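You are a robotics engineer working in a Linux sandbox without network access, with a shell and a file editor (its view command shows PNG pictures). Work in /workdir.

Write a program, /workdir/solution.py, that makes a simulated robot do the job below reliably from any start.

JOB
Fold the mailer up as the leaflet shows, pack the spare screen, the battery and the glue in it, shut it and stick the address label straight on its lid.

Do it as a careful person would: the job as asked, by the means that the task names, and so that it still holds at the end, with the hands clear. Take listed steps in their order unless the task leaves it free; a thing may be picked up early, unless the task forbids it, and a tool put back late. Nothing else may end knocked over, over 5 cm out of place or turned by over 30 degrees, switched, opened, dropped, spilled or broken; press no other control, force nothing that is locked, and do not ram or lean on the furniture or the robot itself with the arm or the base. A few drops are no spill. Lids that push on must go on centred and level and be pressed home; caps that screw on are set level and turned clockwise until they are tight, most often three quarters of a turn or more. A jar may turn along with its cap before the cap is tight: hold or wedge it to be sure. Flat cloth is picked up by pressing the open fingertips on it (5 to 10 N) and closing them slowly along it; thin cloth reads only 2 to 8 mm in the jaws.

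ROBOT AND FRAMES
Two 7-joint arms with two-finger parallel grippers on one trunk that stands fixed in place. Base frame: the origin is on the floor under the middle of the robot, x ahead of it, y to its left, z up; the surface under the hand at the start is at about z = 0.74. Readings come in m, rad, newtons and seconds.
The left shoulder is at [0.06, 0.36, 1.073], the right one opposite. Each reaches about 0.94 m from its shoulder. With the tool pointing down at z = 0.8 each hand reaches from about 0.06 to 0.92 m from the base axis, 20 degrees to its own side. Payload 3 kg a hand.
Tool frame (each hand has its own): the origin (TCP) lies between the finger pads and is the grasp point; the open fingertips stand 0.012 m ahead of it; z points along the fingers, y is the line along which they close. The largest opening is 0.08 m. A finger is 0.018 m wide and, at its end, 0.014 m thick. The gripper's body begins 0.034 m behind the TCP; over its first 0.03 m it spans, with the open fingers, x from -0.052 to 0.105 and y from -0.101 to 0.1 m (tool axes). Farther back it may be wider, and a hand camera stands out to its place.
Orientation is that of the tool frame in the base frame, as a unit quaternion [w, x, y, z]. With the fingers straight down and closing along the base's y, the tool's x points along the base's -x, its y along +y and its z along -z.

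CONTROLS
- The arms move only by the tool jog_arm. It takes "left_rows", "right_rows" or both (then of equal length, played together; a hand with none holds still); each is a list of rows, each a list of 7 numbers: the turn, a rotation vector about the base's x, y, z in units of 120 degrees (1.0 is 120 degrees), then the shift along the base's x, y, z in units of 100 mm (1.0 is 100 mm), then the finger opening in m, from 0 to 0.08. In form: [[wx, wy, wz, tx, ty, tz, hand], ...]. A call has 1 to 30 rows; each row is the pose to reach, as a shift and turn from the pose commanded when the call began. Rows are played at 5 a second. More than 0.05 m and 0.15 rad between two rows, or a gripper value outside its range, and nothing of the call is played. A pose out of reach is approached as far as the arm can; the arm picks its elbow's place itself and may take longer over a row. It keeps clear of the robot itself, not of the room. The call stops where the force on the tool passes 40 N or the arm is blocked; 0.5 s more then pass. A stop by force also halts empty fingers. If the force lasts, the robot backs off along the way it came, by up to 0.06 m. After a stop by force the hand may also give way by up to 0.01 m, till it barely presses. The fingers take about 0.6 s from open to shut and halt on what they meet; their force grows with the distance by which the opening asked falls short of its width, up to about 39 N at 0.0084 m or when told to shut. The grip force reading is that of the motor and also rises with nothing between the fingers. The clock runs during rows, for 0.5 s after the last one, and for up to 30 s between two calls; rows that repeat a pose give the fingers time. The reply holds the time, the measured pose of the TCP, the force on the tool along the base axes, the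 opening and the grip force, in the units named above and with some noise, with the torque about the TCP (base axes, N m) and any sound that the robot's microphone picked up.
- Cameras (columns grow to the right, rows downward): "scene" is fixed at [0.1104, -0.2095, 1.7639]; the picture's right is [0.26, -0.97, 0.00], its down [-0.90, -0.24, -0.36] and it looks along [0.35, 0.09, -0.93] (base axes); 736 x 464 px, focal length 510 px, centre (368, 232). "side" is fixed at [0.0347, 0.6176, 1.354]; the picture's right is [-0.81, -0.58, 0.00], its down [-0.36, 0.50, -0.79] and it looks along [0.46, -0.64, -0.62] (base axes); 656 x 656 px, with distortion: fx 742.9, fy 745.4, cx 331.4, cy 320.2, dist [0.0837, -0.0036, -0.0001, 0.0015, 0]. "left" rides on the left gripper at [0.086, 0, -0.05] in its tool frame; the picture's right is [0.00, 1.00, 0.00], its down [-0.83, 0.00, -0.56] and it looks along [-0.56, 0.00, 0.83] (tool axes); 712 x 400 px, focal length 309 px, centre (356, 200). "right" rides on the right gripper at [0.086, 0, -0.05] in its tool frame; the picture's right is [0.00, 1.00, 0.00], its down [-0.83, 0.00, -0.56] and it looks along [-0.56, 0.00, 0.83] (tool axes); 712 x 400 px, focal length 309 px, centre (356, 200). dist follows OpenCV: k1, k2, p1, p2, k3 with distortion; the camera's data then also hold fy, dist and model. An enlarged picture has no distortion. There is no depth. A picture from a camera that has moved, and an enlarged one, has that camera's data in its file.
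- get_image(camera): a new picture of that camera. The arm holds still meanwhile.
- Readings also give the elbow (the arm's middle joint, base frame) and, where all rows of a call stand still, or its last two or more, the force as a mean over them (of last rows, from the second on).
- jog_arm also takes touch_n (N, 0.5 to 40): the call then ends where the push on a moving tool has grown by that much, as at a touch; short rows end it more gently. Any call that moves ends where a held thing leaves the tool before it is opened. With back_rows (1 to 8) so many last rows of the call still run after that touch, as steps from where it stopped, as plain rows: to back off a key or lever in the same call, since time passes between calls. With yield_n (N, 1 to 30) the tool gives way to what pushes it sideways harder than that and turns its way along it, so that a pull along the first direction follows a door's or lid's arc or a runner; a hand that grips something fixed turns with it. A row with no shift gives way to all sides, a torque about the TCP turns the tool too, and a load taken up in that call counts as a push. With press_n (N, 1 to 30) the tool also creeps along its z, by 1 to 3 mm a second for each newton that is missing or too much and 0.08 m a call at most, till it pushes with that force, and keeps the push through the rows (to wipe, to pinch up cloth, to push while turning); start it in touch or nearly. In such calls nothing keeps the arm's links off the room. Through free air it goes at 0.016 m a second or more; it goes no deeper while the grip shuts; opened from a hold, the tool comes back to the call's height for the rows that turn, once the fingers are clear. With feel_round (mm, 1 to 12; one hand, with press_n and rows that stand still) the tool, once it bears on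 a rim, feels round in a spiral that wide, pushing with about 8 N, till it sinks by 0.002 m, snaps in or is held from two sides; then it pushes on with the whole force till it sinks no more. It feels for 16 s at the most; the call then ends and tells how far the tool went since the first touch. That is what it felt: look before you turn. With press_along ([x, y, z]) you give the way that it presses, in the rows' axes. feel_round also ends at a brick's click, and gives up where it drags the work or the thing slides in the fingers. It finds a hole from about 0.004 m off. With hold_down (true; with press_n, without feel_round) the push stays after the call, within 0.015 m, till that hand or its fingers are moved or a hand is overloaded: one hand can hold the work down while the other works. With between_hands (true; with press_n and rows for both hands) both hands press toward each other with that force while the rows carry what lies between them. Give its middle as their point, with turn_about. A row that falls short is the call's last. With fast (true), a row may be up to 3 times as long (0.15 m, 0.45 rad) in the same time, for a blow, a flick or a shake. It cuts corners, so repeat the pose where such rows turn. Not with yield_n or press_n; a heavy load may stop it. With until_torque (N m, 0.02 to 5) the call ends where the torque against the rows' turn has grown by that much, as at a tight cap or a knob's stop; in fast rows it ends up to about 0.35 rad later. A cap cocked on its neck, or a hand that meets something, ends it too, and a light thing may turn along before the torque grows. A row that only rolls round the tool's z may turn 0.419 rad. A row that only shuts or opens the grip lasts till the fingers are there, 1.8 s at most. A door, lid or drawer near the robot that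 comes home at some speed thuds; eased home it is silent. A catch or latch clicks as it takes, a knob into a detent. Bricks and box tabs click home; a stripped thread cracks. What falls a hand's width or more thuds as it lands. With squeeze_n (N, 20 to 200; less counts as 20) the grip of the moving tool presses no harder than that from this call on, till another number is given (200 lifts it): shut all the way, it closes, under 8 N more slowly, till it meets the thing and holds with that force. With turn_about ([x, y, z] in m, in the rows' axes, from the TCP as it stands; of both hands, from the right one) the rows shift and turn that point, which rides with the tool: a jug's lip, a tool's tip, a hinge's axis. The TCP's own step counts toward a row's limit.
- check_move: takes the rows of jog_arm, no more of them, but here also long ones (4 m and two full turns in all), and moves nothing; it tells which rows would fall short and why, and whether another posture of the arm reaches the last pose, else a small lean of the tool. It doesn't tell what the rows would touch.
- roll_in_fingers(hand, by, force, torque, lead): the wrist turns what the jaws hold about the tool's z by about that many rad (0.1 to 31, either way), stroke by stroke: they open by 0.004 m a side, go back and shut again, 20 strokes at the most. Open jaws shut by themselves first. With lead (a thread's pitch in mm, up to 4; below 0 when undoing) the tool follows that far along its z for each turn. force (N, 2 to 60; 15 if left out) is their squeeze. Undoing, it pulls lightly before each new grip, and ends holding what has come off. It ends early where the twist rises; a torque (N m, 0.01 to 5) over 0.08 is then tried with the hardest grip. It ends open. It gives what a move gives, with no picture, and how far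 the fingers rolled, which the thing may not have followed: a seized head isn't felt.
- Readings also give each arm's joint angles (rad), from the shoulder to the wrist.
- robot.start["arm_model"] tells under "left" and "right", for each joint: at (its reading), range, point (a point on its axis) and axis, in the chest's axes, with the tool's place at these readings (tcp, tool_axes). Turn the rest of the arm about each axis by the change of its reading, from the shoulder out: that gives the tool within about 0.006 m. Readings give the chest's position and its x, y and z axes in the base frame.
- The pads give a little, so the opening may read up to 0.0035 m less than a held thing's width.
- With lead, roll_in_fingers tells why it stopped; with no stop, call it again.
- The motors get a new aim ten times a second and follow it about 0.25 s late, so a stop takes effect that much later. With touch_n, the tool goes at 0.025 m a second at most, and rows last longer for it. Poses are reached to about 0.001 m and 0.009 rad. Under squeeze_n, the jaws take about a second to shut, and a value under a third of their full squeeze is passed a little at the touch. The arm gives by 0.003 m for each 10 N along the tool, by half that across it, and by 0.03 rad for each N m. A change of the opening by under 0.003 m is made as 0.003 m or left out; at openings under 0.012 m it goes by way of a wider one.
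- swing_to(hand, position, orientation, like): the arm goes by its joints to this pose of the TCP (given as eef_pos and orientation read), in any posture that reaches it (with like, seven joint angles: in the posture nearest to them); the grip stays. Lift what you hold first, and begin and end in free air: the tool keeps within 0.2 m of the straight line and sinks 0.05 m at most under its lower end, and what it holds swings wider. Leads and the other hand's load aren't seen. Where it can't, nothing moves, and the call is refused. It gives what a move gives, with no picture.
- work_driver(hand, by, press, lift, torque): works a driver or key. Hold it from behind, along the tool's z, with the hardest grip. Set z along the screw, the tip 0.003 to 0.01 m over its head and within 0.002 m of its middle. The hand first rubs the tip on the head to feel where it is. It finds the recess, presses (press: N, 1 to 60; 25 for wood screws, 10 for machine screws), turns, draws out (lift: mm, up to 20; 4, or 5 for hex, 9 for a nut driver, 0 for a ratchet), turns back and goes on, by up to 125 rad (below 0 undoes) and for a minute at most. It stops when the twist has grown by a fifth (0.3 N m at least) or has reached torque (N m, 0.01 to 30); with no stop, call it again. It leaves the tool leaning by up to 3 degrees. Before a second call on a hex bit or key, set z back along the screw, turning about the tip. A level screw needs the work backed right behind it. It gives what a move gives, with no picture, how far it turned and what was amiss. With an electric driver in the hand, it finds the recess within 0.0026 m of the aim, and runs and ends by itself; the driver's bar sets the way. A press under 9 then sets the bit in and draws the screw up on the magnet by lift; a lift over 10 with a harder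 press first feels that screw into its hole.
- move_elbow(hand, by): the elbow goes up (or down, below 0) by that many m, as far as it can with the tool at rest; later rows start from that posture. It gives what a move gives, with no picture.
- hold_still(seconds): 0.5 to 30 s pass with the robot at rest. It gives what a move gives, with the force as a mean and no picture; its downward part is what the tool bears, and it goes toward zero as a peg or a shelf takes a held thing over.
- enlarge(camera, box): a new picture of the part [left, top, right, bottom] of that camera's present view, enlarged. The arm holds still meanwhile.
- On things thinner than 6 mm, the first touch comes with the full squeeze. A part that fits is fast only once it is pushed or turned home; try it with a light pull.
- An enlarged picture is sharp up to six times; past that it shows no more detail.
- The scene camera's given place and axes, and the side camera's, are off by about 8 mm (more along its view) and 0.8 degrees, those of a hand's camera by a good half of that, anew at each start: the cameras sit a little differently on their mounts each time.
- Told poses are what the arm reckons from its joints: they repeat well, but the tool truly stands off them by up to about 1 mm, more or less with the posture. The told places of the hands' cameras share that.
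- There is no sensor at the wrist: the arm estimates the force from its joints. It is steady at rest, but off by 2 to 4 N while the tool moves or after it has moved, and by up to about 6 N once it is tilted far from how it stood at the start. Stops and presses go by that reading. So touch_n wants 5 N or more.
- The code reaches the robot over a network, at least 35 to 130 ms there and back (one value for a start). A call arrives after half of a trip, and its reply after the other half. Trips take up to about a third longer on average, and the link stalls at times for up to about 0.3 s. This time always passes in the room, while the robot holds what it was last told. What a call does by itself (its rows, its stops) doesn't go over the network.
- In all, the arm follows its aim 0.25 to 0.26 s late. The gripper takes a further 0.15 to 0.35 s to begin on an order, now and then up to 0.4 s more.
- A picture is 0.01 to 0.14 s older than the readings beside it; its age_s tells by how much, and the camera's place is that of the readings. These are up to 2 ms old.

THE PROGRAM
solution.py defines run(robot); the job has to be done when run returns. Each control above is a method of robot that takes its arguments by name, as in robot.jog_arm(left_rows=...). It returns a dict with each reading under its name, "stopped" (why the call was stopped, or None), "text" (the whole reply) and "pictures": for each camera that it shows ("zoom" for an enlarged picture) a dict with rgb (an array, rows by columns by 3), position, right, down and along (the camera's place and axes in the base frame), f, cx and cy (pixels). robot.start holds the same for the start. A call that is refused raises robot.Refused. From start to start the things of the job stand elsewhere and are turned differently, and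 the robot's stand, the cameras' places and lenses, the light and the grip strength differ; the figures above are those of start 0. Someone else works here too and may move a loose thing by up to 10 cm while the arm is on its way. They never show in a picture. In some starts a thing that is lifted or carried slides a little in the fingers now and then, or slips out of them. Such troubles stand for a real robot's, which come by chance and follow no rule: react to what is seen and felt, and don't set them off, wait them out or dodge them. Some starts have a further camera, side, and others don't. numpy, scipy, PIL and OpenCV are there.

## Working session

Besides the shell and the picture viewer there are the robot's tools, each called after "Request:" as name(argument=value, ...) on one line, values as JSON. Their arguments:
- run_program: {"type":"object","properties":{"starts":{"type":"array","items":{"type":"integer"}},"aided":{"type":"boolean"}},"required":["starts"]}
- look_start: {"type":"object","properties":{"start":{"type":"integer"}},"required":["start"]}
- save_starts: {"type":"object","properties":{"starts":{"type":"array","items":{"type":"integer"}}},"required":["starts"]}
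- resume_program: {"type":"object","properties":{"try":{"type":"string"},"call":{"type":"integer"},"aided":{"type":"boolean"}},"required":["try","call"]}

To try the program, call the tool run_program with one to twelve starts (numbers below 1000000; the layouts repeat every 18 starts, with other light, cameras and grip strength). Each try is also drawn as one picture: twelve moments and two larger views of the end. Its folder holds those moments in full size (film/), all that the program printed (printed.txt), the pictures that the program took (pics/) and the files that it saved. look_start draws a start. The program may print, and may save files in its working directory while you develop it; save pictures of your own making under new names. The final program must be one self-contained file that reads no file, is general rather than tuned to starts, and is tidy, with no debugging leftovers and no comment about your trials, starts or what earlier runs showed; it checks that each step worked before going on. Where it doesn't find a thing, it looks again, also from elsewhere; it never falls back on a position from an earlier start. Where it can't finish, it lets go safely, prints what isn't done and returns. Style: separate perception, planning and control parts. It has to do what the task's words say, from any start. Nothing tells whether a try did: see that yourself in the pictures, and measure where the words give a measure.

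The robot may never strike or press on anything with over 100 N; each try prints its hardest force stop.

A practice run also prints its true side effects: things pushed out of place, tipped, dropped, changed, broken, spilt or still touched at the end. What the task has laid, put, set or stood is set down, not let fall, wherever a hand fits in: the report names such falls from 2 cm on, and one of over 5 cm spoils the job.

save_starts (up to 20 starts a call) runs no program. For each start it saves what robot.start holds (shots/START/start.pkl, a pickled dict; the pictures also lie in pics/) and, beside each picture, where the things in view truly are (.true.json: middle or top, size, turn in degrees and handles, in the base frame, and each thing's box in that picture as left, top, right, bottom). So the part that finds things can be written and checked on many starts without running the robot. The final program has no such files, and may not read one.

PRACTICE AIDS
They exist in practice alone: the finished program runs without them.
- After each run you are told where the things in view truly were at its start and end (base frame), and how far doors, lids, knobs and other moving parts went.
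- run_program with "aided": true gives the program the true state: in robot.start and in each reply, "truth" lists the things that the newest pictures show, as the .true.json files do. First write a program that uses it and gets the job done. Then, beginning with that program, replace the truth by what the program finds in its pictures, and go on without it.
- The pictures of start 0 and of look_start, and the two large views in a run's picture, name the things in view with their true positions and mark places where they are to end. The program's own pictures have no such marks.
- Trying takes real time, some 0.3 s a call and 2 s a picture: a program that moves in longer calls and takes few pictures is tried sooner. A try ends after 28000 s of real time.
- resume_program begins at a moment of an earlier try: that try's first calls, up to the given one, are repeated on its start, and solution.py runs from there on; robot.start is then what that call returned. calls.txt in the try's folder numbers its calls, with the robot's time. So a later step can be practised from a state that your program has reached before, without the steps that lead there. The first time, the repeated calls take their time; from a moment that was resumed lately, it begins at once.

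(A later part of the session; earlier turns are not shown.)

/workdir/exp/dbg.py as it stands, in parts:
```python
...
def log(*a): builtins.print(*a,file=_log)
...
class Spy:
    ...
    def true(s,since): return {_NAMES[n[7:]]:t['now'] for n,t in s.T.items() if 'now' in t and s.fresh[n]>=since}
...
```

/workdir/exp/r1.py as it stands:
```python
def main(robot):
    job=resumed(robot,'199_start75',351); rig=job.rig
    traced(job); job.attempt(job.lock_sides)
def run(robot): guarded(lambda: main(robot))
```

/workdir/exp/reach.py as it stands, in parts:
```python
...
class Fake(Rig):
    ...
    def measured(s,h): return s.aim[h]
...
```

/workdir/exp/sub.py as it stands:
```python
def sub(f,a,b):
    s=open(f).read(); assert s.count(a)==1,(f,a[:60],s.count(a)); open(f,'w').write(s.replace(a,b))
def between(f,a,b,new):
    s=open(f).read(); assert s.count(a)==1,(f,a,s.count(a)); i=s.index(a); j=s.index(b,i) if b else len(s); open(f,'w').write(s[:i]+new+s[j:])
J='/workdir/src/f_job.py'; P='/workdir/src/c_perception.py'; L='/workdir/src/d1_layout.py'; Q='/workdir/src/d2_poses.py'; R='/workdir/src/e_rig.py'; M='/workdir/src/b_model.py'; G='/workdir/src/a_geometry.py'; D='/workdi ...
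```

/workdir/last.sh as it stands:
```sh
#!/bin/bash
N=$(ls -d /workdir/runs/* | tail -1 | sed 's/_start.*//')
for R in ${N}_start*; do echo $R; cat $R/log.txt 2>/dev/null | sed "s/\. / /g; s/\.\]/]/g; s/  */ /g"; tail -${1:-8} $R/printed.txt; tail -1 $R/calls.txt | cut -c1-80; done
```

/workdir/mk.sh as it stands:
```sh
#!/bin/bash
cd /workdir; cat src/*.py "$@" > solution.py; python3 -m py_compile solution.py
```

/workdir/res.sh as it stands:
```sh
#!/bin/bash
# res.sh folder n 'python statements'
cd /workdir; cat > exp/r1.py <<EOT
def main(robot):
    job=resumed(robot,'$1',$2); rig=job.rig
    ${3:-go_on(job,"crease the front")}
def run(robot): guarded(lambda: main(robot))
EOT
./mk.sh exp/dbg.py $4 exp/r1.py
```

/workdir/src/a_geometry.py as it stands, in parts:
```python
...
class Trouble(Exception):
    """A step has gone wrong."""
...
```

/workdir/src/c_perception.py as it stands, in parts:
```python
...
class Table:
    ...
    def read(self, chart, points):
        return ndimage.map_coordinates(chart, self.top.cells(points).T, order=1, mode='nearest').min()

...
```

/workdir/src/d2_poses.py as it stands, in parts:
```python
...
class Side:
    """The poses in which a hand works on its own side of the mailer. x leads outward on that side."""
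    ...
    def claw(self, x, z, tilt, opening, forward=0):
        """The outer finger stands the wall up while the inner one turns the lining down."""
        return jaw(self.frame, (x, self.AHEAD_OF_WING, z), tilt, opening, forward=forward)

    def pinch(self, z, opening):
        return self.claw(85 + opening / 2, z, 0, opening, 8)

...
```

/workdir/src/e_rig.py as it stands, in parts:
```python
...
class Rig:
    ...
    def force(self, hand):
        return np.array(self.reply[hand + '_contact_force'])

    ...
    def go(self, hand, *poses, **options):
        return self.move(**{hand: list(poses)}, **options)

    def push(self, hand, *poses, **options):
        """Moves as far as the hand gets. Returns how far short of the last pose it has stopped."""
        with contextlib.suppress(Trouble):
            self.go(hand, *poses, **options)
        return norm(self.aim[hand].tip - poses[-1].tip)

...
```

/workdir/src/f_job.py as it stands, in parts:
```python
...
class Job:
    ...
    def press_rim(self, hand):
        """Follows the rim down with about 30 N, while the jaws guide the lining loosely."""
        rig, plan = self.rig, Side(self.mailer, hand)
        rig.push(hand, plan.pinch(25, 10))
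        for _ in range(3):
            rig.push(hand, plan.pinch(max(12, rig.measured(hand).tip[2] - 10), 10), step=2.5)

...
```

```bash
cd /workdir; ./last.sh | cut -c1-230 | sed 's/Lfe=.. Lbe=.. //; s/Rfe=.. Rbe=.. //; s/box[^ ]* [^t]*t0//' | head -70
```

```text
/workdir/runs/209_start75
#352 lock_sides
#352 raise_sides
#353 l[241 -16 10] r[241 -16 10]  Liw=28 Riw=28 
#354 l[ 74 -16 65] r[ 74 -16 65]  Liw=74 Riw=74 Ltop=6 Low=88 Rtop=6 Row=88 
#355 l[ 77 -16 70]  Liw=58 Riw=73 Ltop=4 Low=88 Rtop=6 Row=88 
#355 press_lining_home right
#356 r[ 85 -16 40]  Liw=61 Riw=140 Ltop=5 Low=84 Rtop=11 Row=90 
#357 r[ 85 -16 28] re[1 1 3]F[4 0 8]o12.8g20  Liw=62 Riw=128 Ltop=5 Low=84 Rtop=44 Row=90 
#358 r[ 85 -16 28]  Liw=62 Riw=124 Ltop=4 Low=85 Rtop=50 Row=90 
#359 r[ 85 -16 25] re[0 1 3]F[5 0 8]o12.6g6  Liw=61 Riw=124 Ltop=4 Low=86 Rtop=50 Row=90 
#360 r[ 85 -16 18] re[0 1 9]F[ 7 -2 23]o12.6g6  Liw=61 Riw=120 Ltop=4 Low=86 Rtop=54 Row=90 
#361 r[ 85 -16 17] re[ 0 1 10]F[ 7 -3 24]o12.8g6  Liw=61 Riw=118 Ltop=4 Low=86 Rtop=56 Row=90 
#362 r[ 85 -16 17] re[ 0 1 10]F[ 7 -2 23]o12.8g6  Liw=61 Riw=117 Ltop=4 Low=86 Rtop=57 Row=90 
#363 r[ 85 -16 25] re[1 1 2]F[2 2 5]o12.1g5  Liw=61 Riw=118 Ltop=4 Low=86 Rtop=58 Row=90 
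#364 r[ 85 -16 25]  Liw=59 Riw=120 Ltop=4 Low=88 Rtop=59 Row=90 
#365 r[ 85 -16 25]  Liw=59 Riw=123 Ltop=4 Low=88 Rtop=55 Row=90 
#366 r[ 85 -16 17] re[-0 1 8]F[ 5 -3 20]o12.2g5  Liw=59 Riw=107 Ltop=4 Low=87 Rtop=69 Row=90 
#367 r[ 85 -16 16] re[-0 1 10]F[ 5 -4 24]o12.2g5  Liw=59 Riw=107 Ltop=4 Low=87 Rtop=70 Row=90 
#368 r[ 85 -16 16] re[-0 1 10]F[ 6 -4 25]o12.2g5  Liw=59 Riw=107 Ltop=4 Low=87 Rtop=70 Row=90 
#369 r[ 85 -16 25]  Liw=59 Riw=110 Ltop=4 Low=88 Rtop=68 Row=90 
#370 r[ 85 -16 25]  Liw=58 Riw=112 Ltop=4 Low=89 Rtop=68 Row=90 
#371 r[ 85 -16 25]  Liw=58 Riw=112 Ltop=4 Low=89 Rtop=68 Row=90 
#372 r[ 85 -16 16] re[-2 0 10]F[ 2 -4 24]o11.2g4  Liw=57 Riw=108 Ltop=4 Low=89 Rtop=69 Row=90 
#373 r[ 85 -16 16] re[-2 0 10]F[ 2 -4 24]o11.2g3  Liw=57 Riw=108 Ltop=4 Low=89 Rtop=69 Row=90 
#374 r[ 85 -16 16] re[-2 0 10]F[ 2 -4 24]o11.2g3  Liw=57 Riw=108 Ltop=4 Low=89 Rtop=69 Row=90 
#375 r[ 85 -16 25]  Liw=58 Riw=110 Ltop=4 Low=89 Rtop=69 Row=90 
#376 r[ 85 -16 25]  Liw=58 Riw=111 Ltop=4 Low=89 Rtop=69 Row=90 
#377 r[ 85 -16 25]  Liw=58 Riw=111 Ltop=4 Low=89 Rtop=68 Row=90 
#378 r[ 85 -16 16] re[-1 -0 9]F[ 4 -6 26]o10.9g1  Liw=57 Riw=109 Ltop=4 Low=89 Rtop=70 Row=90 
#379 r[ 85 -16 16] re[-1 -0 10]F[ 4 -6 26]o10.9g1  Liw=57 Riw=109 Ltop=4 Low=89 Rtop=70 Row=90 
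#380 r[ 85 -16 16] re[-1 -0 10]F[ 4 -6 25]o10.7g0  Liw=57 Riw=109 Ltop=4 Low=89 Rtop=70 Row=90 
#381 r[ 85 -16 25]  Liw=57 Riw=110 Ltop=4 Low=89 Rtop=69 Row=90 
#382 r[ 85 -16 25] re[-1 0 1]F[-0 -2 6]o9.2g14  Liw=57 Riw=111 Ltop=4 Low=89 Rtop=70 Row=90 
#383 r[ 85 -16 25]  Liw=58 Riw=115 Ltop=4 Low=89 Rtop=64 Row=90 
#384 r[ 85 -16 16] re[-1 -0 9]F[ 4 -7 22]o11.6g2  Liw=58 Riw=108 Ltop=4 Low=89 Rtop=69 Row=90 
#385 r[ 85 -16 16] re[-1 -0 10]F[ 4 -5 24]o11.6g2  Liw=58 Riw=108 Ltop=4 Low=89 Rtop=69 Row=90 
#386 r[ 85 -16 16] re[-1 -0 10]F[ 4 -5 24]o11.6g2  Liw=58 Riw=108 Ltop=4 Low=89 Rtop=69 Row=90 
#387 r[ 85 -16 25]  Liw=58 Riw=111 Ltop=4 Low=89 Rtop=69 Row=90 
#388 r[ 85 -16 25]  Liw=57 Riw=111 Ltop=4 Low=90 Rtop=69 Row=90 
#389 r[ 85 -16 25]  Liw=57 Riw=111 Ltop=4 Low=90 Rtop=68 Row=90 
#390 r[ 85 -16 16] re[-1 -0 10]F[ 3 -5 25]o10.7g0  Liw=57 Riw=109 Ltop=4 Low=90 Rtop=70 Row=90 
#391 r[ 85 -16 16] re[-1 -0 10]F[ 2 -6 25]o10.7g1  Liw=57 Riw=109 Ltop=4 Low=90 Rtop=70 Row=90 
#392 r[ 85 -16 16] re[-1 0 10]F[ 2 -5 25]o10.7g0  Liw=57 Riw=109 Ltop=4 Low=90 Rtop=70 Row=90 
#393 r[ 85 -16 25]  Liw=58 Riw=111 Ltop=4 Low=88 Rtop=67 Row=90 
#394 r[ 85 -16 25]  Liw=58 Riw=112 Ltop=4 Low=89 Rtop=68 Row=90 
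#395 r[ 85 -16 25]  Liw=58 Riw=112 Ltop=4 Low=89 Rtop=67 Row=90 
#396 r[ 85 -16 16] re[-1 0 10]F[ 5 -6 26]o10.5g3  Liw=58 Riw=109 Ltop=4 Low=89 Rtop=69 Row=90 
#397 r[ 85 -16 16] re[-1 0 10]F[ 5 -6 26]o10.7g2  Liw=58 Riw=109 Ltop=4 Low=89 Rtop=69 Row=90 
#398 r[ 85 -16 16] re[-1 0 10]F[ 5 -6 26]o10.7g2  Liw=58 Riw=109 Ltop=4 Low=89 Rtop=69 Row=90 
#399 r[ 85 -16 25]  Liw=58 Riw=110 Ltop=4 Low=88 Rtop=69 Row=90 
#400 r[ 85 -16 25]  Liw=59 Riw=111 Ltop=4 Low=88 Rtop=69 Row=90 
#401 r[ 85 -16 25]  Liw=59 Riw=111 Ltop=4 Low=88 Rtop=68 Row=90 
#402 r[ 85 -16 16] re[-0 -0 10]F[ 6 -6 26]o10.9g1  Liw=58 Riw=109 Ltop=4 Low=88 Rtop=70 Row=90 
#403 r[ 85 -16 16] re[-0 -0 10]F[ 6 -6 25]o10.9g1  Liw=58 Riw=109 Ltop=4 Low=88 Rtop=70 Row=90 
#404 r[ 85 -16 16] re[-0 0 10]F[ 6 -7 25]o10.9g1  Liw=58 Riw=109 Ltop=4 Low=88 Rtop=70 Row=90 
#405 r[ 85 -16 25]  Liw=58 Riw=110 Ltop=4 Low=88 Rtop=69 Row=90 
#406 r[ 85 -16 25]  Liw=58 Riw=111 Ltop=4 Low=89 Rtop=69 Row=90 
#407 r[ 85 -16 25]  Liw=58 Riw=111 Ltop=4 Low=89 Rtop=68 Row=90 
#408 r[ 85 -16 16] re[-1 0 10]F[ 4 -7 26]o10.7g0  Liw=58 Riw=109 Ltop=4 Low=89 Rtop=70 Row=90 
#409 r[ 85 -16 16] re[-1 0 10]F[ 5 -7 26]o10.7g1  Liw=58 Riw=109 Ltop=4 Low=89 Rtop=70 Row=90 
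#410 r[ 85 -16 16] re[-1 0 10]F[ 4 -7 26]o10.7g1  Liw=58 Riw=109 Ltop=4 Low=89 Rtop=70 Row=90 
#411 r[ 85 -16 16]  Liw=59 Riw=106 Ltop=4 Low=88 Rtop=61 Row=89 
#412 r[ 85 -16 25]  Liw=59 Riw=104 Ltop=4 Low=88 Rtop=63 Row=89 
#413 r[ 74 -16 65] box[-1 1 2]y1t1 Liw=57 Riw=74 Ltop=4 Low=90 Rtop=40 Row=86 
rim 40/74
#414 r[ 77 -16 70]  Liw=56 Riw=74 Ltop=4 Low=90 Rtop=40 Row=88 
#414 press_lining_home left
#415 l[ 85 -16 40]  Liw=141 Riw=73 Ltop=9 Low=90 Rtop=40 Row=80 
#416 l[ 85 -16 28] le[-1 1 3]F[-4 -1 10]o14.3g12  Liw=128 Riw=73 Ltop=42 Low=90 Rtop=40 Row=84 
```

```bash
cd /workdir; cp runs/199_start75/state351.pkl runs/209_start75/; cat > exp/t_rim.py <<'E'
def try_rim(job,hand,orders,n,depth=10):
    rig=job.rig; plan=Side(job.mailer,hand); rig.robot.n=n; rig.aim[hand]=plan.pinch(25,4)
    def say(tag): T=rig.robot.true(rig.robot.n); log(tag,'z%.1f o%.1f g%.0f F%.0f'%(rig.measured(hand).tip[2],rig.measured(hand).opening,rig.reply[hand+'_gripper_force'],rig.force(hand)[2]),*['%.1f'%T.get(f'{hand} {p}',-1) for p in ('wall','rim','lining')])
    for o in orders:
        rig.push(hand,plan.pinch(25,4)); say('squeeze')
        rig.push(hand,plan.pinch(25,o)); say(o)
        for _ in range(2):
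            rig.push(hand, plan.pinch(max(12, rig.measured(hand).tip[2] - depth), o), step=2.5); say('  press')
        if rig.clicks: return
        rig.push(hand,plan.pinch(25,o))
E
./res.sh 209_start75 351 "try_rim(job,'right',(8,7,6,4),370)" exp/t_rim.py
```

```text
(no output)
```

Request:
resume_program(try="209_start75", call=370, aided=true)

```text
start 75: the program ran to its end; ended at 792 s after 5 calls; force stops 0; side effects: order mailer right side is still touched; order mailer left side is still touched; order mailer left inner is still touched; order mailer right roll is still touched; picture: runs/210_start75/film.png
truly, at the start (base frame, m): mailer middle [0.685, -0.036, 0.741], turned 130.0 degrees; spare screen middle [0.485, 0.183, 0.748], turned 38.0 degrees; mailer inside top [0.682, -0.038, 0.743], turned 130.0 degrees; battery middle [0.709, 0.175, 0.748], turned -41.0 degrees; glue middle [0.554, 0.331, 0.749], turned -89.0 degrees; address label middle [0.53, -0.467, 0.815], turned -95.0 degrees; mailer left lid wing middle [0.626, -0.216, 0.741], turned to 0.0 degrees (shut 90.0, open 0.0); mailer right inner wall middle [0.563, 0.112, 0.741], turned to -0.0 degrees (shut 90.0, open 0.0); label feeder middle [0.571, -0.47, 0.777], turned -95.0 degrees; mailer tuck flap middle [0.502, -0.187, 0.741], turned to -0.0 degrees (shut 90.0, open 0.0); mailer right wall top middle [0.585, 0.085, 0.741], turned to -0.0 degrees (shut 90.0, open 0.0); mailer lid middle [0.561, -0.139, 0.741], turned to -0.0 degrees (shut 90.0, open 0.0); mailer right front ear middle [0.679, 0.097, 0.741], turned to -0.0 degrees (shut 90.0, open 0.0); mailer left back ear middle [0.692, -0.169, 0.741], turned to 0.0 degrees (shut 90.0, open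 0.0); mailer right outer wall middle [0.608, 0.057, 0.741], turned to -0.0 degrees (shut 90.0, open 0.0); mailer back wall middle [0.622, -0.088, 0.741], turned to -0.0 degrees (shut 90.0, open 0.0)
truly, at the end (base frame, m): mailer middle [0.479, 0.021, 0.742], turned -90.0 degrees; spare screen middle [0.763, 0.461, 0.748], turned -180.0 degrees; mailer inside top [0.483, 0.021, 0.743], turned -90.0 degrees; battery middle [0.42, 0.478, 0.748], turned -90.0 degrees; glue middle [0.581, 0.44, 0.749], turned 0.0 degrees; address label middle [0.53, -0.467, 0.815], turned -95.0 degrees; mailer right front ear middle [0.452, -0.064, 0.773], turned to 89.5 degrees (shut 90.0, open 0.0); mailer right inner wall middle [0.48, -0.061, 0.775], turned to 92.0 degrees (shut 90.0, open 0.0); mailer right outer wall middle [0.48, -0.067, 0.774], turned to 89.9 degrees (shut 90.0, open 0.0); mailer left wall top middle [0.478, 0.11, 0.81], turned to 3.8 degrees (shut 90.0, open 0.0); mailer left inner wall middle [0.478, 0.083, 0.829], turned to 57.8 degrees (shut 90.0, open 0.0); mailer right wall top middle [0.48, -0.064, 0.807], turned to 88.4 degrees (shut 90.0, open 0.0); mailer right back ear middle [0.508, -0.064, 0.773], turned to 89.5 degrees (shut 90.0, open 0.0); mailer left outer wall middle [0.478, 0.11, 0.774], turned to 88.8 degrees (shut 90.0, open 0.0); mailer left front ear middle [0.45, 0.106, 0.773], turned to 89.3 degrees (shut 90.0, open 0.0); mailer left back ear middle [0.507, 0.106, 0.773], turned to 89.3 degrees (shut 90.0, open 0.0)
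truly, parts that move: mailer left lid wing turns from 90 (shut) to 0 (open) degrees: 0 at the start, 0 to 0.2 on the way, 0.2 at the end; mailer right inner wall turns from 90 (shut) to 0 (open) degrees: -0 at the start, -0 to 140.2 on the way, 92 at the end; mailer tuck flap turns from 90 (shut) to 0 (open) degrees: -0 at the start, -0 to 12.2 on the way, 12.2 at the end; mailer right wall top turns from 90 (shut) to 0 (open) degrees: -0 at the start, -1 to 88.4 on the way, 88.4 at the end; mailer lid turns from 90 (shut) to 0 (open) degrees: -0 at the start, -0 to 3.5 on the way, 3.5 at the end; mailer right front ear turns from 90 (shut) to 0 (open) degrees: -0 at the start, -0 to 91.3 on the way, 89.5 at the end; mailer left back ear turns from 90 (shut) to 0 (open) degrees: 0 at the start, 0 to 89.3 on the way, 89.3 at the end; mailer right outer wall turns from 90 (shut) to 0 (open) degrees: -0 at the start, -0 to 90.5 on the way, 89.9 at the end
```

```bash
cd /workdir; ./last.sh | cut -c1-230; cp runs/199_start75/state351.pkl runs/207_start75/;  ./res.sh 207_start75 351 "try_rim(job,'left',(8,7,6,4),397)" exp/t_rim.py
```

```text
/workdir/runs/210_start75
squeeze z26.1 o9.2 g12 F3 90.1 67.9 112.1
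8 z26.1 o9.4 g4 F3 90.1 67.8 112.2
 #373 heard: click
 press z24.4 o9.9 g6 F23 90.0 80.9 99.4
 press z23.7 o10.2 g6 F24 89.9 88.4 92.0
375 792.3 s jog_arm
```

Request:
resume_program(try="207_start75", call=397, aided=true)

```text
start 75: the program ran to its end; ended at 827 s after 5 calls; force stops 0; side effects: order mailer left side is still touched; order mailer left roll is still touched; picture: runs/211_start75/film.png
truly, at the start (base frame, m): mailer middle [0.685, -0.036, 0.741], turned 130.0 degrees; spare screen middle [0.485, 0.183, 0.748], turned 38.0 degrees; mailer inside top [0.682, -0.038, 0.743], turned 130.0 degrees; battery middle [0.709, 0.175, 0.748], turned -41.0 degrees; glue middle [0.554, 0.331, 0.749], turned -89.0 degrees; address label middle [0.53, -0.467, 0.815], turned -95.0 degrees; mailer left lid wing middle [0.626, -0.216, 0.741], turned to 0.0 degrees (shut 90.0, open 0.0); mailer right inner wall middle [0.563, 0.112, 0.741], turned to -0.0 degrees (shut 90.0, open 0.0); label feeder middle [0.571, -0.47, 0.777], turned -95.0 degrees; mailer tuck flap middle [0.502, -0.187, 0.741], turned to -0.0 degrees (shut 90.0, open 0.0); mailer right wall top middle [0.585, 0.085, 0.741], turned to -0.0 degrees (shut 90.0, open 0.0); mailer lid middle [0.561, -0.139, 0.741], turned to -0.0 degrees (shut 90.0, open 0.0); mailer right front ear middle [0.679, 0.097, 0.741], turned to -0.0 degrees (shut 90.0, open 0.0); mailer left back ear middle [0.692, -0.169, 0.741], turned to 0.0 degrees (shut 90.0, open 0.0); mailer right outer wall middle [0.608, 0.057, 0.741], turned to -0.0 degrees (shut 90.0, open 0.0); mailer back wall middle [0.622, -0.088, 0.741], turned to -0.0 degrees (shut 90.0, open 0.0)
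truly, at the end (base frame, m): mailer middle [0.48, 0.021, 0.742], turned -90.0 degrees; spare screen middle [0.763, 0.461, 0.748], turned -180.0 degrees; mailer inside top [0.484, 0.021, 0.744], turned -90.0 degrees; battery middle [0.42, 0.478, 0.748], turned -90.0 degrees; glue middle [0.581, 0.44, 0.749], turned 0.0 degrees; address label middle [0.53, -0.467, 0.815], turned -95.0 degrees; mailer left front ear middle [0.452, 0.106, 0.773], turned to 89.4 degrees (shut 90.0, open 0.0); mailer left inner wall middle [0.48, 0.103, 0.775], turned to 90.3 degrees (shut 90.0, open 0.0); mailer left outer wall middle [0.48, 0.109, 0.774], turned to 89.6 degrees (shut 90.0, open 0.0); mailer right wall top middle [0.481, -0.064, 0.808], turned to 87.0 degrees (shut 90.0, open 0.0); mailer left wall top middle [0.48, 0.106, 0.806], turned to 90.1 degrees (shut 90.0, open 0.0); mailer right inner wall middle [0.481, -0.061, 0.776], turned to 92.4 degrees (shut 90.0, open 0.0); mailer right front ear middle [0.453, -0.064, 0.774], turned to 89.4 degrees (shut 90.0, open 0.0); mailer right outer wall middle [0.481, -0.068, 0.775], turned to 89.6 degrees (shut 90.0, open 0.0); mailer left back ear middle [0.508, 0.106, 0.773], turned to 89.4 degrees (shut 90.0, open 0.0); mailer right back ear middle [0.509, -0.064, 0.774], turned to 89.4 degrees (shut 90.0, open 0.0)
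truly, parts that move: mailer left lid wing turns from 90 (shut) to 0 (open) degrees: 0 at the start, 0 to 0.2 on the way, 0.2 at the end; mailer right inner wall turns from 90 (shut) to 0 (open) degrees: -0 at the start, -0 to 140.4 on the way, 92.4 at the end; mailer tuck flap turns from 90 (shut) to 0 (open) degrees: -0 at the start, -0 to 12.2 on the way, 12.2 at the end; mailer right wall top turns from 90 (shut) to 0 (open) degrees: -0 at the start, -1 to 89.5 on the way, 87 at the end; mailer lid turns from 90 (shut) to 0 (open) degrees: -0 at the start, -0 to 3.5 on the way, 3.5 at the end; mailer right front ear turns from 90 (shut) to 0 (open) degrees: -0 at the start, -0 to 91.3 on the way, 89.4 at the end; mailer left back ear turns from 90 (shut) to 0 (open) degrees: 0 at the start, 0 to 90 on the way, 89.4 at the end; mailer right outer wall turns from 90 (shut) to 0 (open) degrees: -0 at the start, -0 to 90.5 on the way, 89.6 at the end
```

```bash
cd /workdir; ./last.sh | cut -c1-230
```

```text
/workdir/runs/211_start75
squeeze z26.4 o9.2 g12 F6 90.1 70.4 109.7
8 z26.5 o9.4 g4 F1 90.0 70.2 109.9
 #400 heard: click
 press z24.8 o9.7 g5 F22 89.8 82.9 97.5
 press z23.9 o9.7 g5 F24 89.6 90.1 90.3
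402 827.0 s jog_arm
```

```bash
cd /workdir; python3 - <<'E'
exec(open('/workdir/exp/sub.py').read())
between(J,"    def press_rim(self, hand):","    def locked",'''    def press_rim(self, hand, opening):
        """Follows the rim down with about 25 N, while the jaws guide the lining without clamping it."""
        rig, plan = self.rig, Side(self.mailer, hand)
        rig.push(hand, plan.pinch(25, opening))
        for _ in range(3):
            rig.push(hand, plan.pinch(max(12, rig.measured(hand).tip[2] - 10), opening), step=2.5)
        rig.push(hand, plan.pinch(25, opening))

    def press_lining_home(self, hand):
        """Rolls the lining down. Then by turns presses on the rim and pinches the lining to the wall, till its tab clicks in."""
        rig, plan = self.rig, Side(self.mailer, hand)
        way, clicks = [plan.claw(*at) for at in (plan.WALL_UP[-1], *plan.LINING_DOWN)] + [plan.pinch(40, 24)], rig.clicks
        rig.go(hand, *way, step=8)
        rig.push(hand, plan.pinch(31, 6), plan.pinch(28, 6), step=8)
        if rig.measured(hand).opening < 7:
            raise Trouble(f'the {hand} wall has not come up')
        rig.push(hand, plan.pinch(28, 9))
        for opening in (9, 8, 7.5) * 3:
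            self.press_rim(hand, opening)
            if rig.clicks > clicks:
                break
            rig.push(hand, plan.pinch(25, 4))
        self.press_rim(hand, 11)
        rig.push(hand, plan.pinch(25, 24))
        rig.go(hand, *way[::-1], step=8)

''')
E
./res.sh 199_start75 351 "traced(job); job.attempt(job.lock_sides)"
```

```text
(no output)
```

Request:
resume_program(try="199_start75", call=351, aided=true)

```text
start 75: the program ran to its end; ended at 830 s after 48 calls; force stops 0; side effects: none; picture: runs/212_start75/film.png
truly, at the start (base frame, m): mailer middle [0.685, -0.036, 0.741], turned 130.0 degrees; spare screen middle [0.485, 0.183, 0.748], turned 38.0 degrees; mailer inside top [0.682, -0.038, 0.743], turned 130.0 degrees; battery middle [0.709, 0.175, 0.748], turned -41.0 degrees; glue middle [0.554, 0.331, 0.749], turned -89.0 degrees; address label middle [0.53, -0.467, 0.815], turned -95.0 degrees; mailer left lid wing middle [0.626, -0.216, 0.741], turned to 0.0 degrees (shut 90.0, open 0.0); mailer right inner wall middle [0.563, 0.112, 0.741], turned to -0.0 degrees (shut 90.0, open 0.0); label feeder middle [0.571, -0.47, 0.777], turned -95.0 degrees; mailer tuck flap middle [0.502, -0.187, 0.741], turned to -0.0 degrees (shut 90.0, open 0.0); mailer right wall top middle [0.585, 0.085, 0.741], turned to -0.0 degrees (shut 90.0, open 0.0); mailer lid middle [0.561, -0.139, 0.741], turned to -0.0 degrees (shut 90.0, open 0.0); mailer right front ear middle [0.679, 0.097, 0.741], turned to -0.0 degrees (shut 90.0, open 0.0); mailer left back ear middle [0.692, -0.169, 0.741], turned to 0.0 degrees (shut 90.0, open 0.0); mailer right outer wall middle [0.608, 0.057, 0.741], turned to -0.0 degrees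 (shut 90.0, open 0.0); mailer back wall middle [0.622, -0.088, 0.741], turned to -0.0 degrees (shut 90.0, open 0.0)
truly, at the end (base frame, m): mailer middle [0.479, 0.021, 0.741], turned -90.0 degrees; spare screen middle [0.763, 0.461, 0.748], turned -180.0 degrees; mailer inside top [0.483, 0.021, 0.743], turned -90.0 degrees; battery middle [0.42, 0.478, 0.748], turned -90.0 degrees; glue middle [0.581, 0.44, 0.749], turned 0.0 degrees; address label middle [0.53, -0.467, 0.815], turned -95.0 degrees; mailer left lid wing middle [0.526, 0.122, 0.853], turned to 0.1 degrees (shut 90.0, open 0.0); mailer right lid wing middle [0.528, -0.08, 0.853], turned to 0.4 degrees (shut 90.0, open 0.0); mailer left wall top middle [0.479, 0.106, 0.807], turned to 89.6 degrees (shut 90.0, open 0.0); mailer right wall top middle [0.48, -0.065, 0.807], turned to 86.9 degrees (shut 90.0, open 0.0); mailer left outer wall middle [0.479, 0.109, 0.774], turned to 89.6 degrees (shut 90.0, open 0.0); mailer right outer wall middle [0.48, -0.068, 0.774], turned to 89.6 degrees (shut 90.0, open 0.0); mailer left front ear middle [0.451, 0.106, 0.773], turned to 89.4 degrees (shut 90.0, open 0.0); mailer right front ear middle [0.452, -0.065, 0.773], turned to 89.4 degrees (shut 90.0, open 0.0); mailer left inner wall middle [0.479, 0.102, 0.775], turned to 89.8 degrees (shut 90.0, open 0.0); mailer right inner wall middle [0.48, -0.061, 0.775], turned to 92.5 degrees (shut 90.0, open 0.0)
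truly, parts that move: mailer left lid wing turns from 90 (shut) to 0 (open) degrees: 0 at the start, 0 to 0.2 on the way, 0.1 at the end; mailer right inner wall turns from 90 (shut) to 0 (open) degrees: -0 at the start, -0 to 140.2 on the way, 92.5 at the end; mailer tuck flap turns from 90 (shut) to 0 (open) degrees: -0 at the start, -0 to 12.2 on the way, 12.2 at the end; mailer right wall top turns from 90 (shut) to 0 (open) degrees: -0 at the start, -1 to 89.5 on the way, 86.9 at the end; mailer lid turns from 90 (shut) to 0 (open) degrees: -0 at the start, -0 to 3.5 on the way, 3.5 at the end; mailer right front ear turns from 90 (shut) to 0 (open) degrees: -0 at the start, -0 to 91.3 on the way, 89.4 at the end; mailer left back ear turns from 90 (shut) to 0 (open) degrees: 0 at the start, 0 to 90.1 on the way, 89.4 at the end; mailer right outer wall turns from 90 (shut) to 0 (open) degrees: -0 at the start, -0 to 90.5 on the way, 89.6 at the end
```

```bash
cd /workdir; ./last.sh | cut -c1-230 | sed 's/Lfe=.. Lbe=.. //; s/Rfe=.. Rbe=.. //; s/box[^ ]* [^t]*t0//' | head -70
```

```text
/workdir/runs/212_start75
#352 lock_sides
#352 raise_sides
#353 l[241 -16 10] r[241 -16 10]  Liw=28 Riw=28 
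#354 l[ 74 -16 65] r[ 74 -16 65]  Liw=74 Riw=74 Ltop=6 Low=88 Rtop=6 Row=88 
#355 l[ 77 -16 70]  Liw=58 Riw=73 Ltop=4 Low=88 Rtop=6 Row=88 
#355 press_lining_home right
#356 r[ 85 -16 40]  Liw=61 Riw=140 Ltop=5 Low=84 Rtop=11 Row=90 
#357 r[ 85 -16 28] re[1 1 3]F[ 3 -1 8]o13.6g11  Liw=62 Riw=127 Ltop=5 Low=84 Rtop=44 Row=90 
#358 r[ 85 -16 28]  Liw=62 Riw=124 Ltop=4 Low=85 Rtop=51 Row=90 
#359 r[ 85 -16 25] re[0 1 3]F[5 1 9]o11.6g6  Liw=60 Riw=123 Ltop=4 Low=87 Rtop=52 Row=90 
#360 r[ 85 -16 18] re[0 1 9]F[ 7 -2 22]o11.2g6  Liw=60 Riw=121 Ltop=4 Low=87 Rtop=55 Row=90 
#361 r[ 85 -16 17] re[-0 1 10]F[ 7 -2 24]o11.6g6  Liw=60 Riw=118 Ltop=4 Low=87 Rtop=58 Row=90 
#362 r[ 85 -16 17] re[ 0 1 10]F[ 6 -4 24]o11.6g7  Liw=60 Riw=118 Ltop=4 Low=87 Rtop=59 Row=90 
#363 r[ 85 -16 25] re[0 1 2]F[3 2 6]o10.5g5  Liw=60 Riw=118 Ltop=4 Low=88 Rtop=59 Row=90 
#364 r[ 85 -16 25] re[-0 1 2]F[ 1 -1 6]o8.8g14  Liw=58 Riw=120 Ltop=4 Low=89 Rtop=60 Row=90 
#365 r[ 85 -16 25]  Liw=58 Riw=120 Ltop=4 Low=89 Rtop=60 Row=90 
#366 r[ 85 -16 17] re[-0 1 10]F[ 4 -3 25]o9.0g14  Liw=58 Riw=119 Ltop=4 Low=89 Rtop=60 Row=90 
#367 r[ 85 -16 17] re[-0 1 10]F[ 4 -3 25]o9.0g14  Liw=58 Riw=119 Ltop=4 Low=89 Rtop=61 Row=90 
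 #368 heard: click
#368 r[ 85 -16 17] re[-1 1 8]F[ 4 -2 20]o10.4g4  Liw=58 Riw=98 Ltop=4 Low=89 Rtop=81 Row=90 
#369 r[ 85 -16 25]  Liw=58 Riw=99 Ltop=4 Low=89 Rtop=81 Row=90 
#370 r[ 85 -16 25]  Liw=58 Riw=99 Ltop=4 Low=89 Rtop=80 Row=90 
#371 r[ 85 -16 15] re[-1 0 9]F[ 3 -3 23]o12.1g1  Liw=58 Riw=91 Ltop=4 Low=89 Rtop=89 Row=90 
#372 r[ 85 -16 14] re[-2 0 10]F[ 4 -4 26]o12.1g1  Liw=58 Riw=91 Ltop=4 Low=89 Rtop=90 Row=90 
#373 r[ 85 -16 14] re[-2 0 10]F[ 4 -4 26]o12.1g2  Liw=58 Riw=91 Ltop=4 Low=89 Rtop=90 Row=90 
#374 r[ 85 -16 25]  Liw=58 Riw=91 Ltop=4 Low=88 Rtop=88 Row=90 
#375 r[ 85 -16 25]  Liw=58 Riw=91 Ltop=4 Low=88 Rtop=88 Row=90 
#376 r[ 74 -16 65]  Liw=59 Riw=92 Ltop=4 Low=88 Rtop=88 Row=90 
rim 88/92
#377 r[ 77 -16 70]  Liw=59 Riw=92 Ltop=4 Low=88 Rtop=88 Row=90 
#377 press_lining_home left
#378 l[ 85 -16 40]  Liw=140 Riw=92 Ltop=10 Low=90 Rtop=87 Row=90 
#379 l[ 85 -16 28] le[-2 1 3]F[-3 -1 10]o11.7g20  Liw=127 Riw=92 Ltop=47 Low=90 Rtop=87 Row=90 
#380 l[ 85 -16 28]  Liw=123 Riw=92 Ltop=53 Low=90 Rtop=87 Row=90 
#381 l[ 85 -16 25] le[0 1 3]F[-2 -2 9]o11.2g4  Liw=122 Riw=92 Ltop=54 Low=90 Rtop=87 Row=90 
#382 l[ 85 -16 18] le[-0 1 9]F[-5 -3 23]o11.7g6  Liw=113 Riw=92 Ltop=64 Low=90 Rtop=87 Row=90 
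#383 l[ 85 -16 17] le[0 1 9]F[-4 -7 25]o12.2g7  Liw=106 Riw=92 Ltop=70 Low=90 Rtop=87 Row=90 
#384 l[ 85 -16 16] le[ 0 1 10]F[-4 -6 27]o12.2g7  Liw=106 Riw=92 Ltop=70 Low=90 Rtop=87 Row=90 
#385 l[ 85 -16 25] le[0 0 1]F[-1 -1 6]o10.0g2  Liw=111 Riw=92 Ltop=69 Low=90 Rtop=87 Row=90 
#386 l[ 85 -16 25] le[0 0 1]F[-1 -2 5]o9.2g12  Liw=112 Riw=92 Ltop=68 Low=90 Rtop=87 Row=90 
#387 l[ 85 -16 25]  Liw=112 Riw=92 Ltop=68 Low=90 Rtop=87 Row=90 
 #388 heard: click
#388 l[ 85 -16 16] le[0 0 8]F[-4 -7 22]o9.9g5  Liw=97 Riw=92 Ltop=84 Low=90 Rtop=87 Row=90 
#389 l[ 85 -16 15] le[0 0 9]F[-4 -8 26]o10.0g5  Liw=90 Riw=92 Ltop=90 Low=90 Rtop=87 Row=90 
#390 l[ 85 -16 14] le[ 0 0 10]F[-4 -8 26]o9.9g6  Liw=90 Riw=92 Ltop=90 Low=90 Rtop=87 Row=90 
#391 l[ 85 -16 25]  Liw=90 Riw=92 Ltop=90 Low=90 Rtop=87 Row=90 
#392 l[ 85 -16 25]  Liw=90 Riw=92 Ltop=89 Low=90 Rtop=87 Row=90 
#393 l[ 85 -16 14] le[1 0 9]F[-2 -8 26]o11.6g2  Liw=90 Riw=92 Ltop=90 Low=90 Rtop=87 Row=90 
#394 l[ 85 -16 14] le[ 1 0 10]F[-3 -9 29]o11.6g2  Liw=90 Riw=92 Ltop=91 Low=90 Rtop=87 Row=90 
#395 l[ 85 -16 14] le[ 1 0 10]F[-3 -8 29]o11.6g2  Liw=90 Riw=92 Ltop=91 Low=90 Rtop=87 Row=90 
#396 l[ 85 -16 25]  Liw=90 Riw=92 Ltop=90 Low=90 Rtop=87 Row=90 
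#397 l[ 85 -16 25]  Liw=90 Riw=92 Ltop=90 Low=90 Rtop=87 Row=90 
#398 l[ 74 -16 65]  Liw=90 Riw=92 Ltop=90 Low=90 Rtop=87 Row=90 
rim 90/90
#399 l[192 -16 134] r[192 -16 134]  Liw=90 Riw=92 Lfe=89 Ltop=90 Low=90 Rtop=87 Row=90 Rfe=89 
399 829.5 s jog_arm
```

```bash
cd /workdir; ./mk.sh exp/dbg.py
```

```text
(no output)
```

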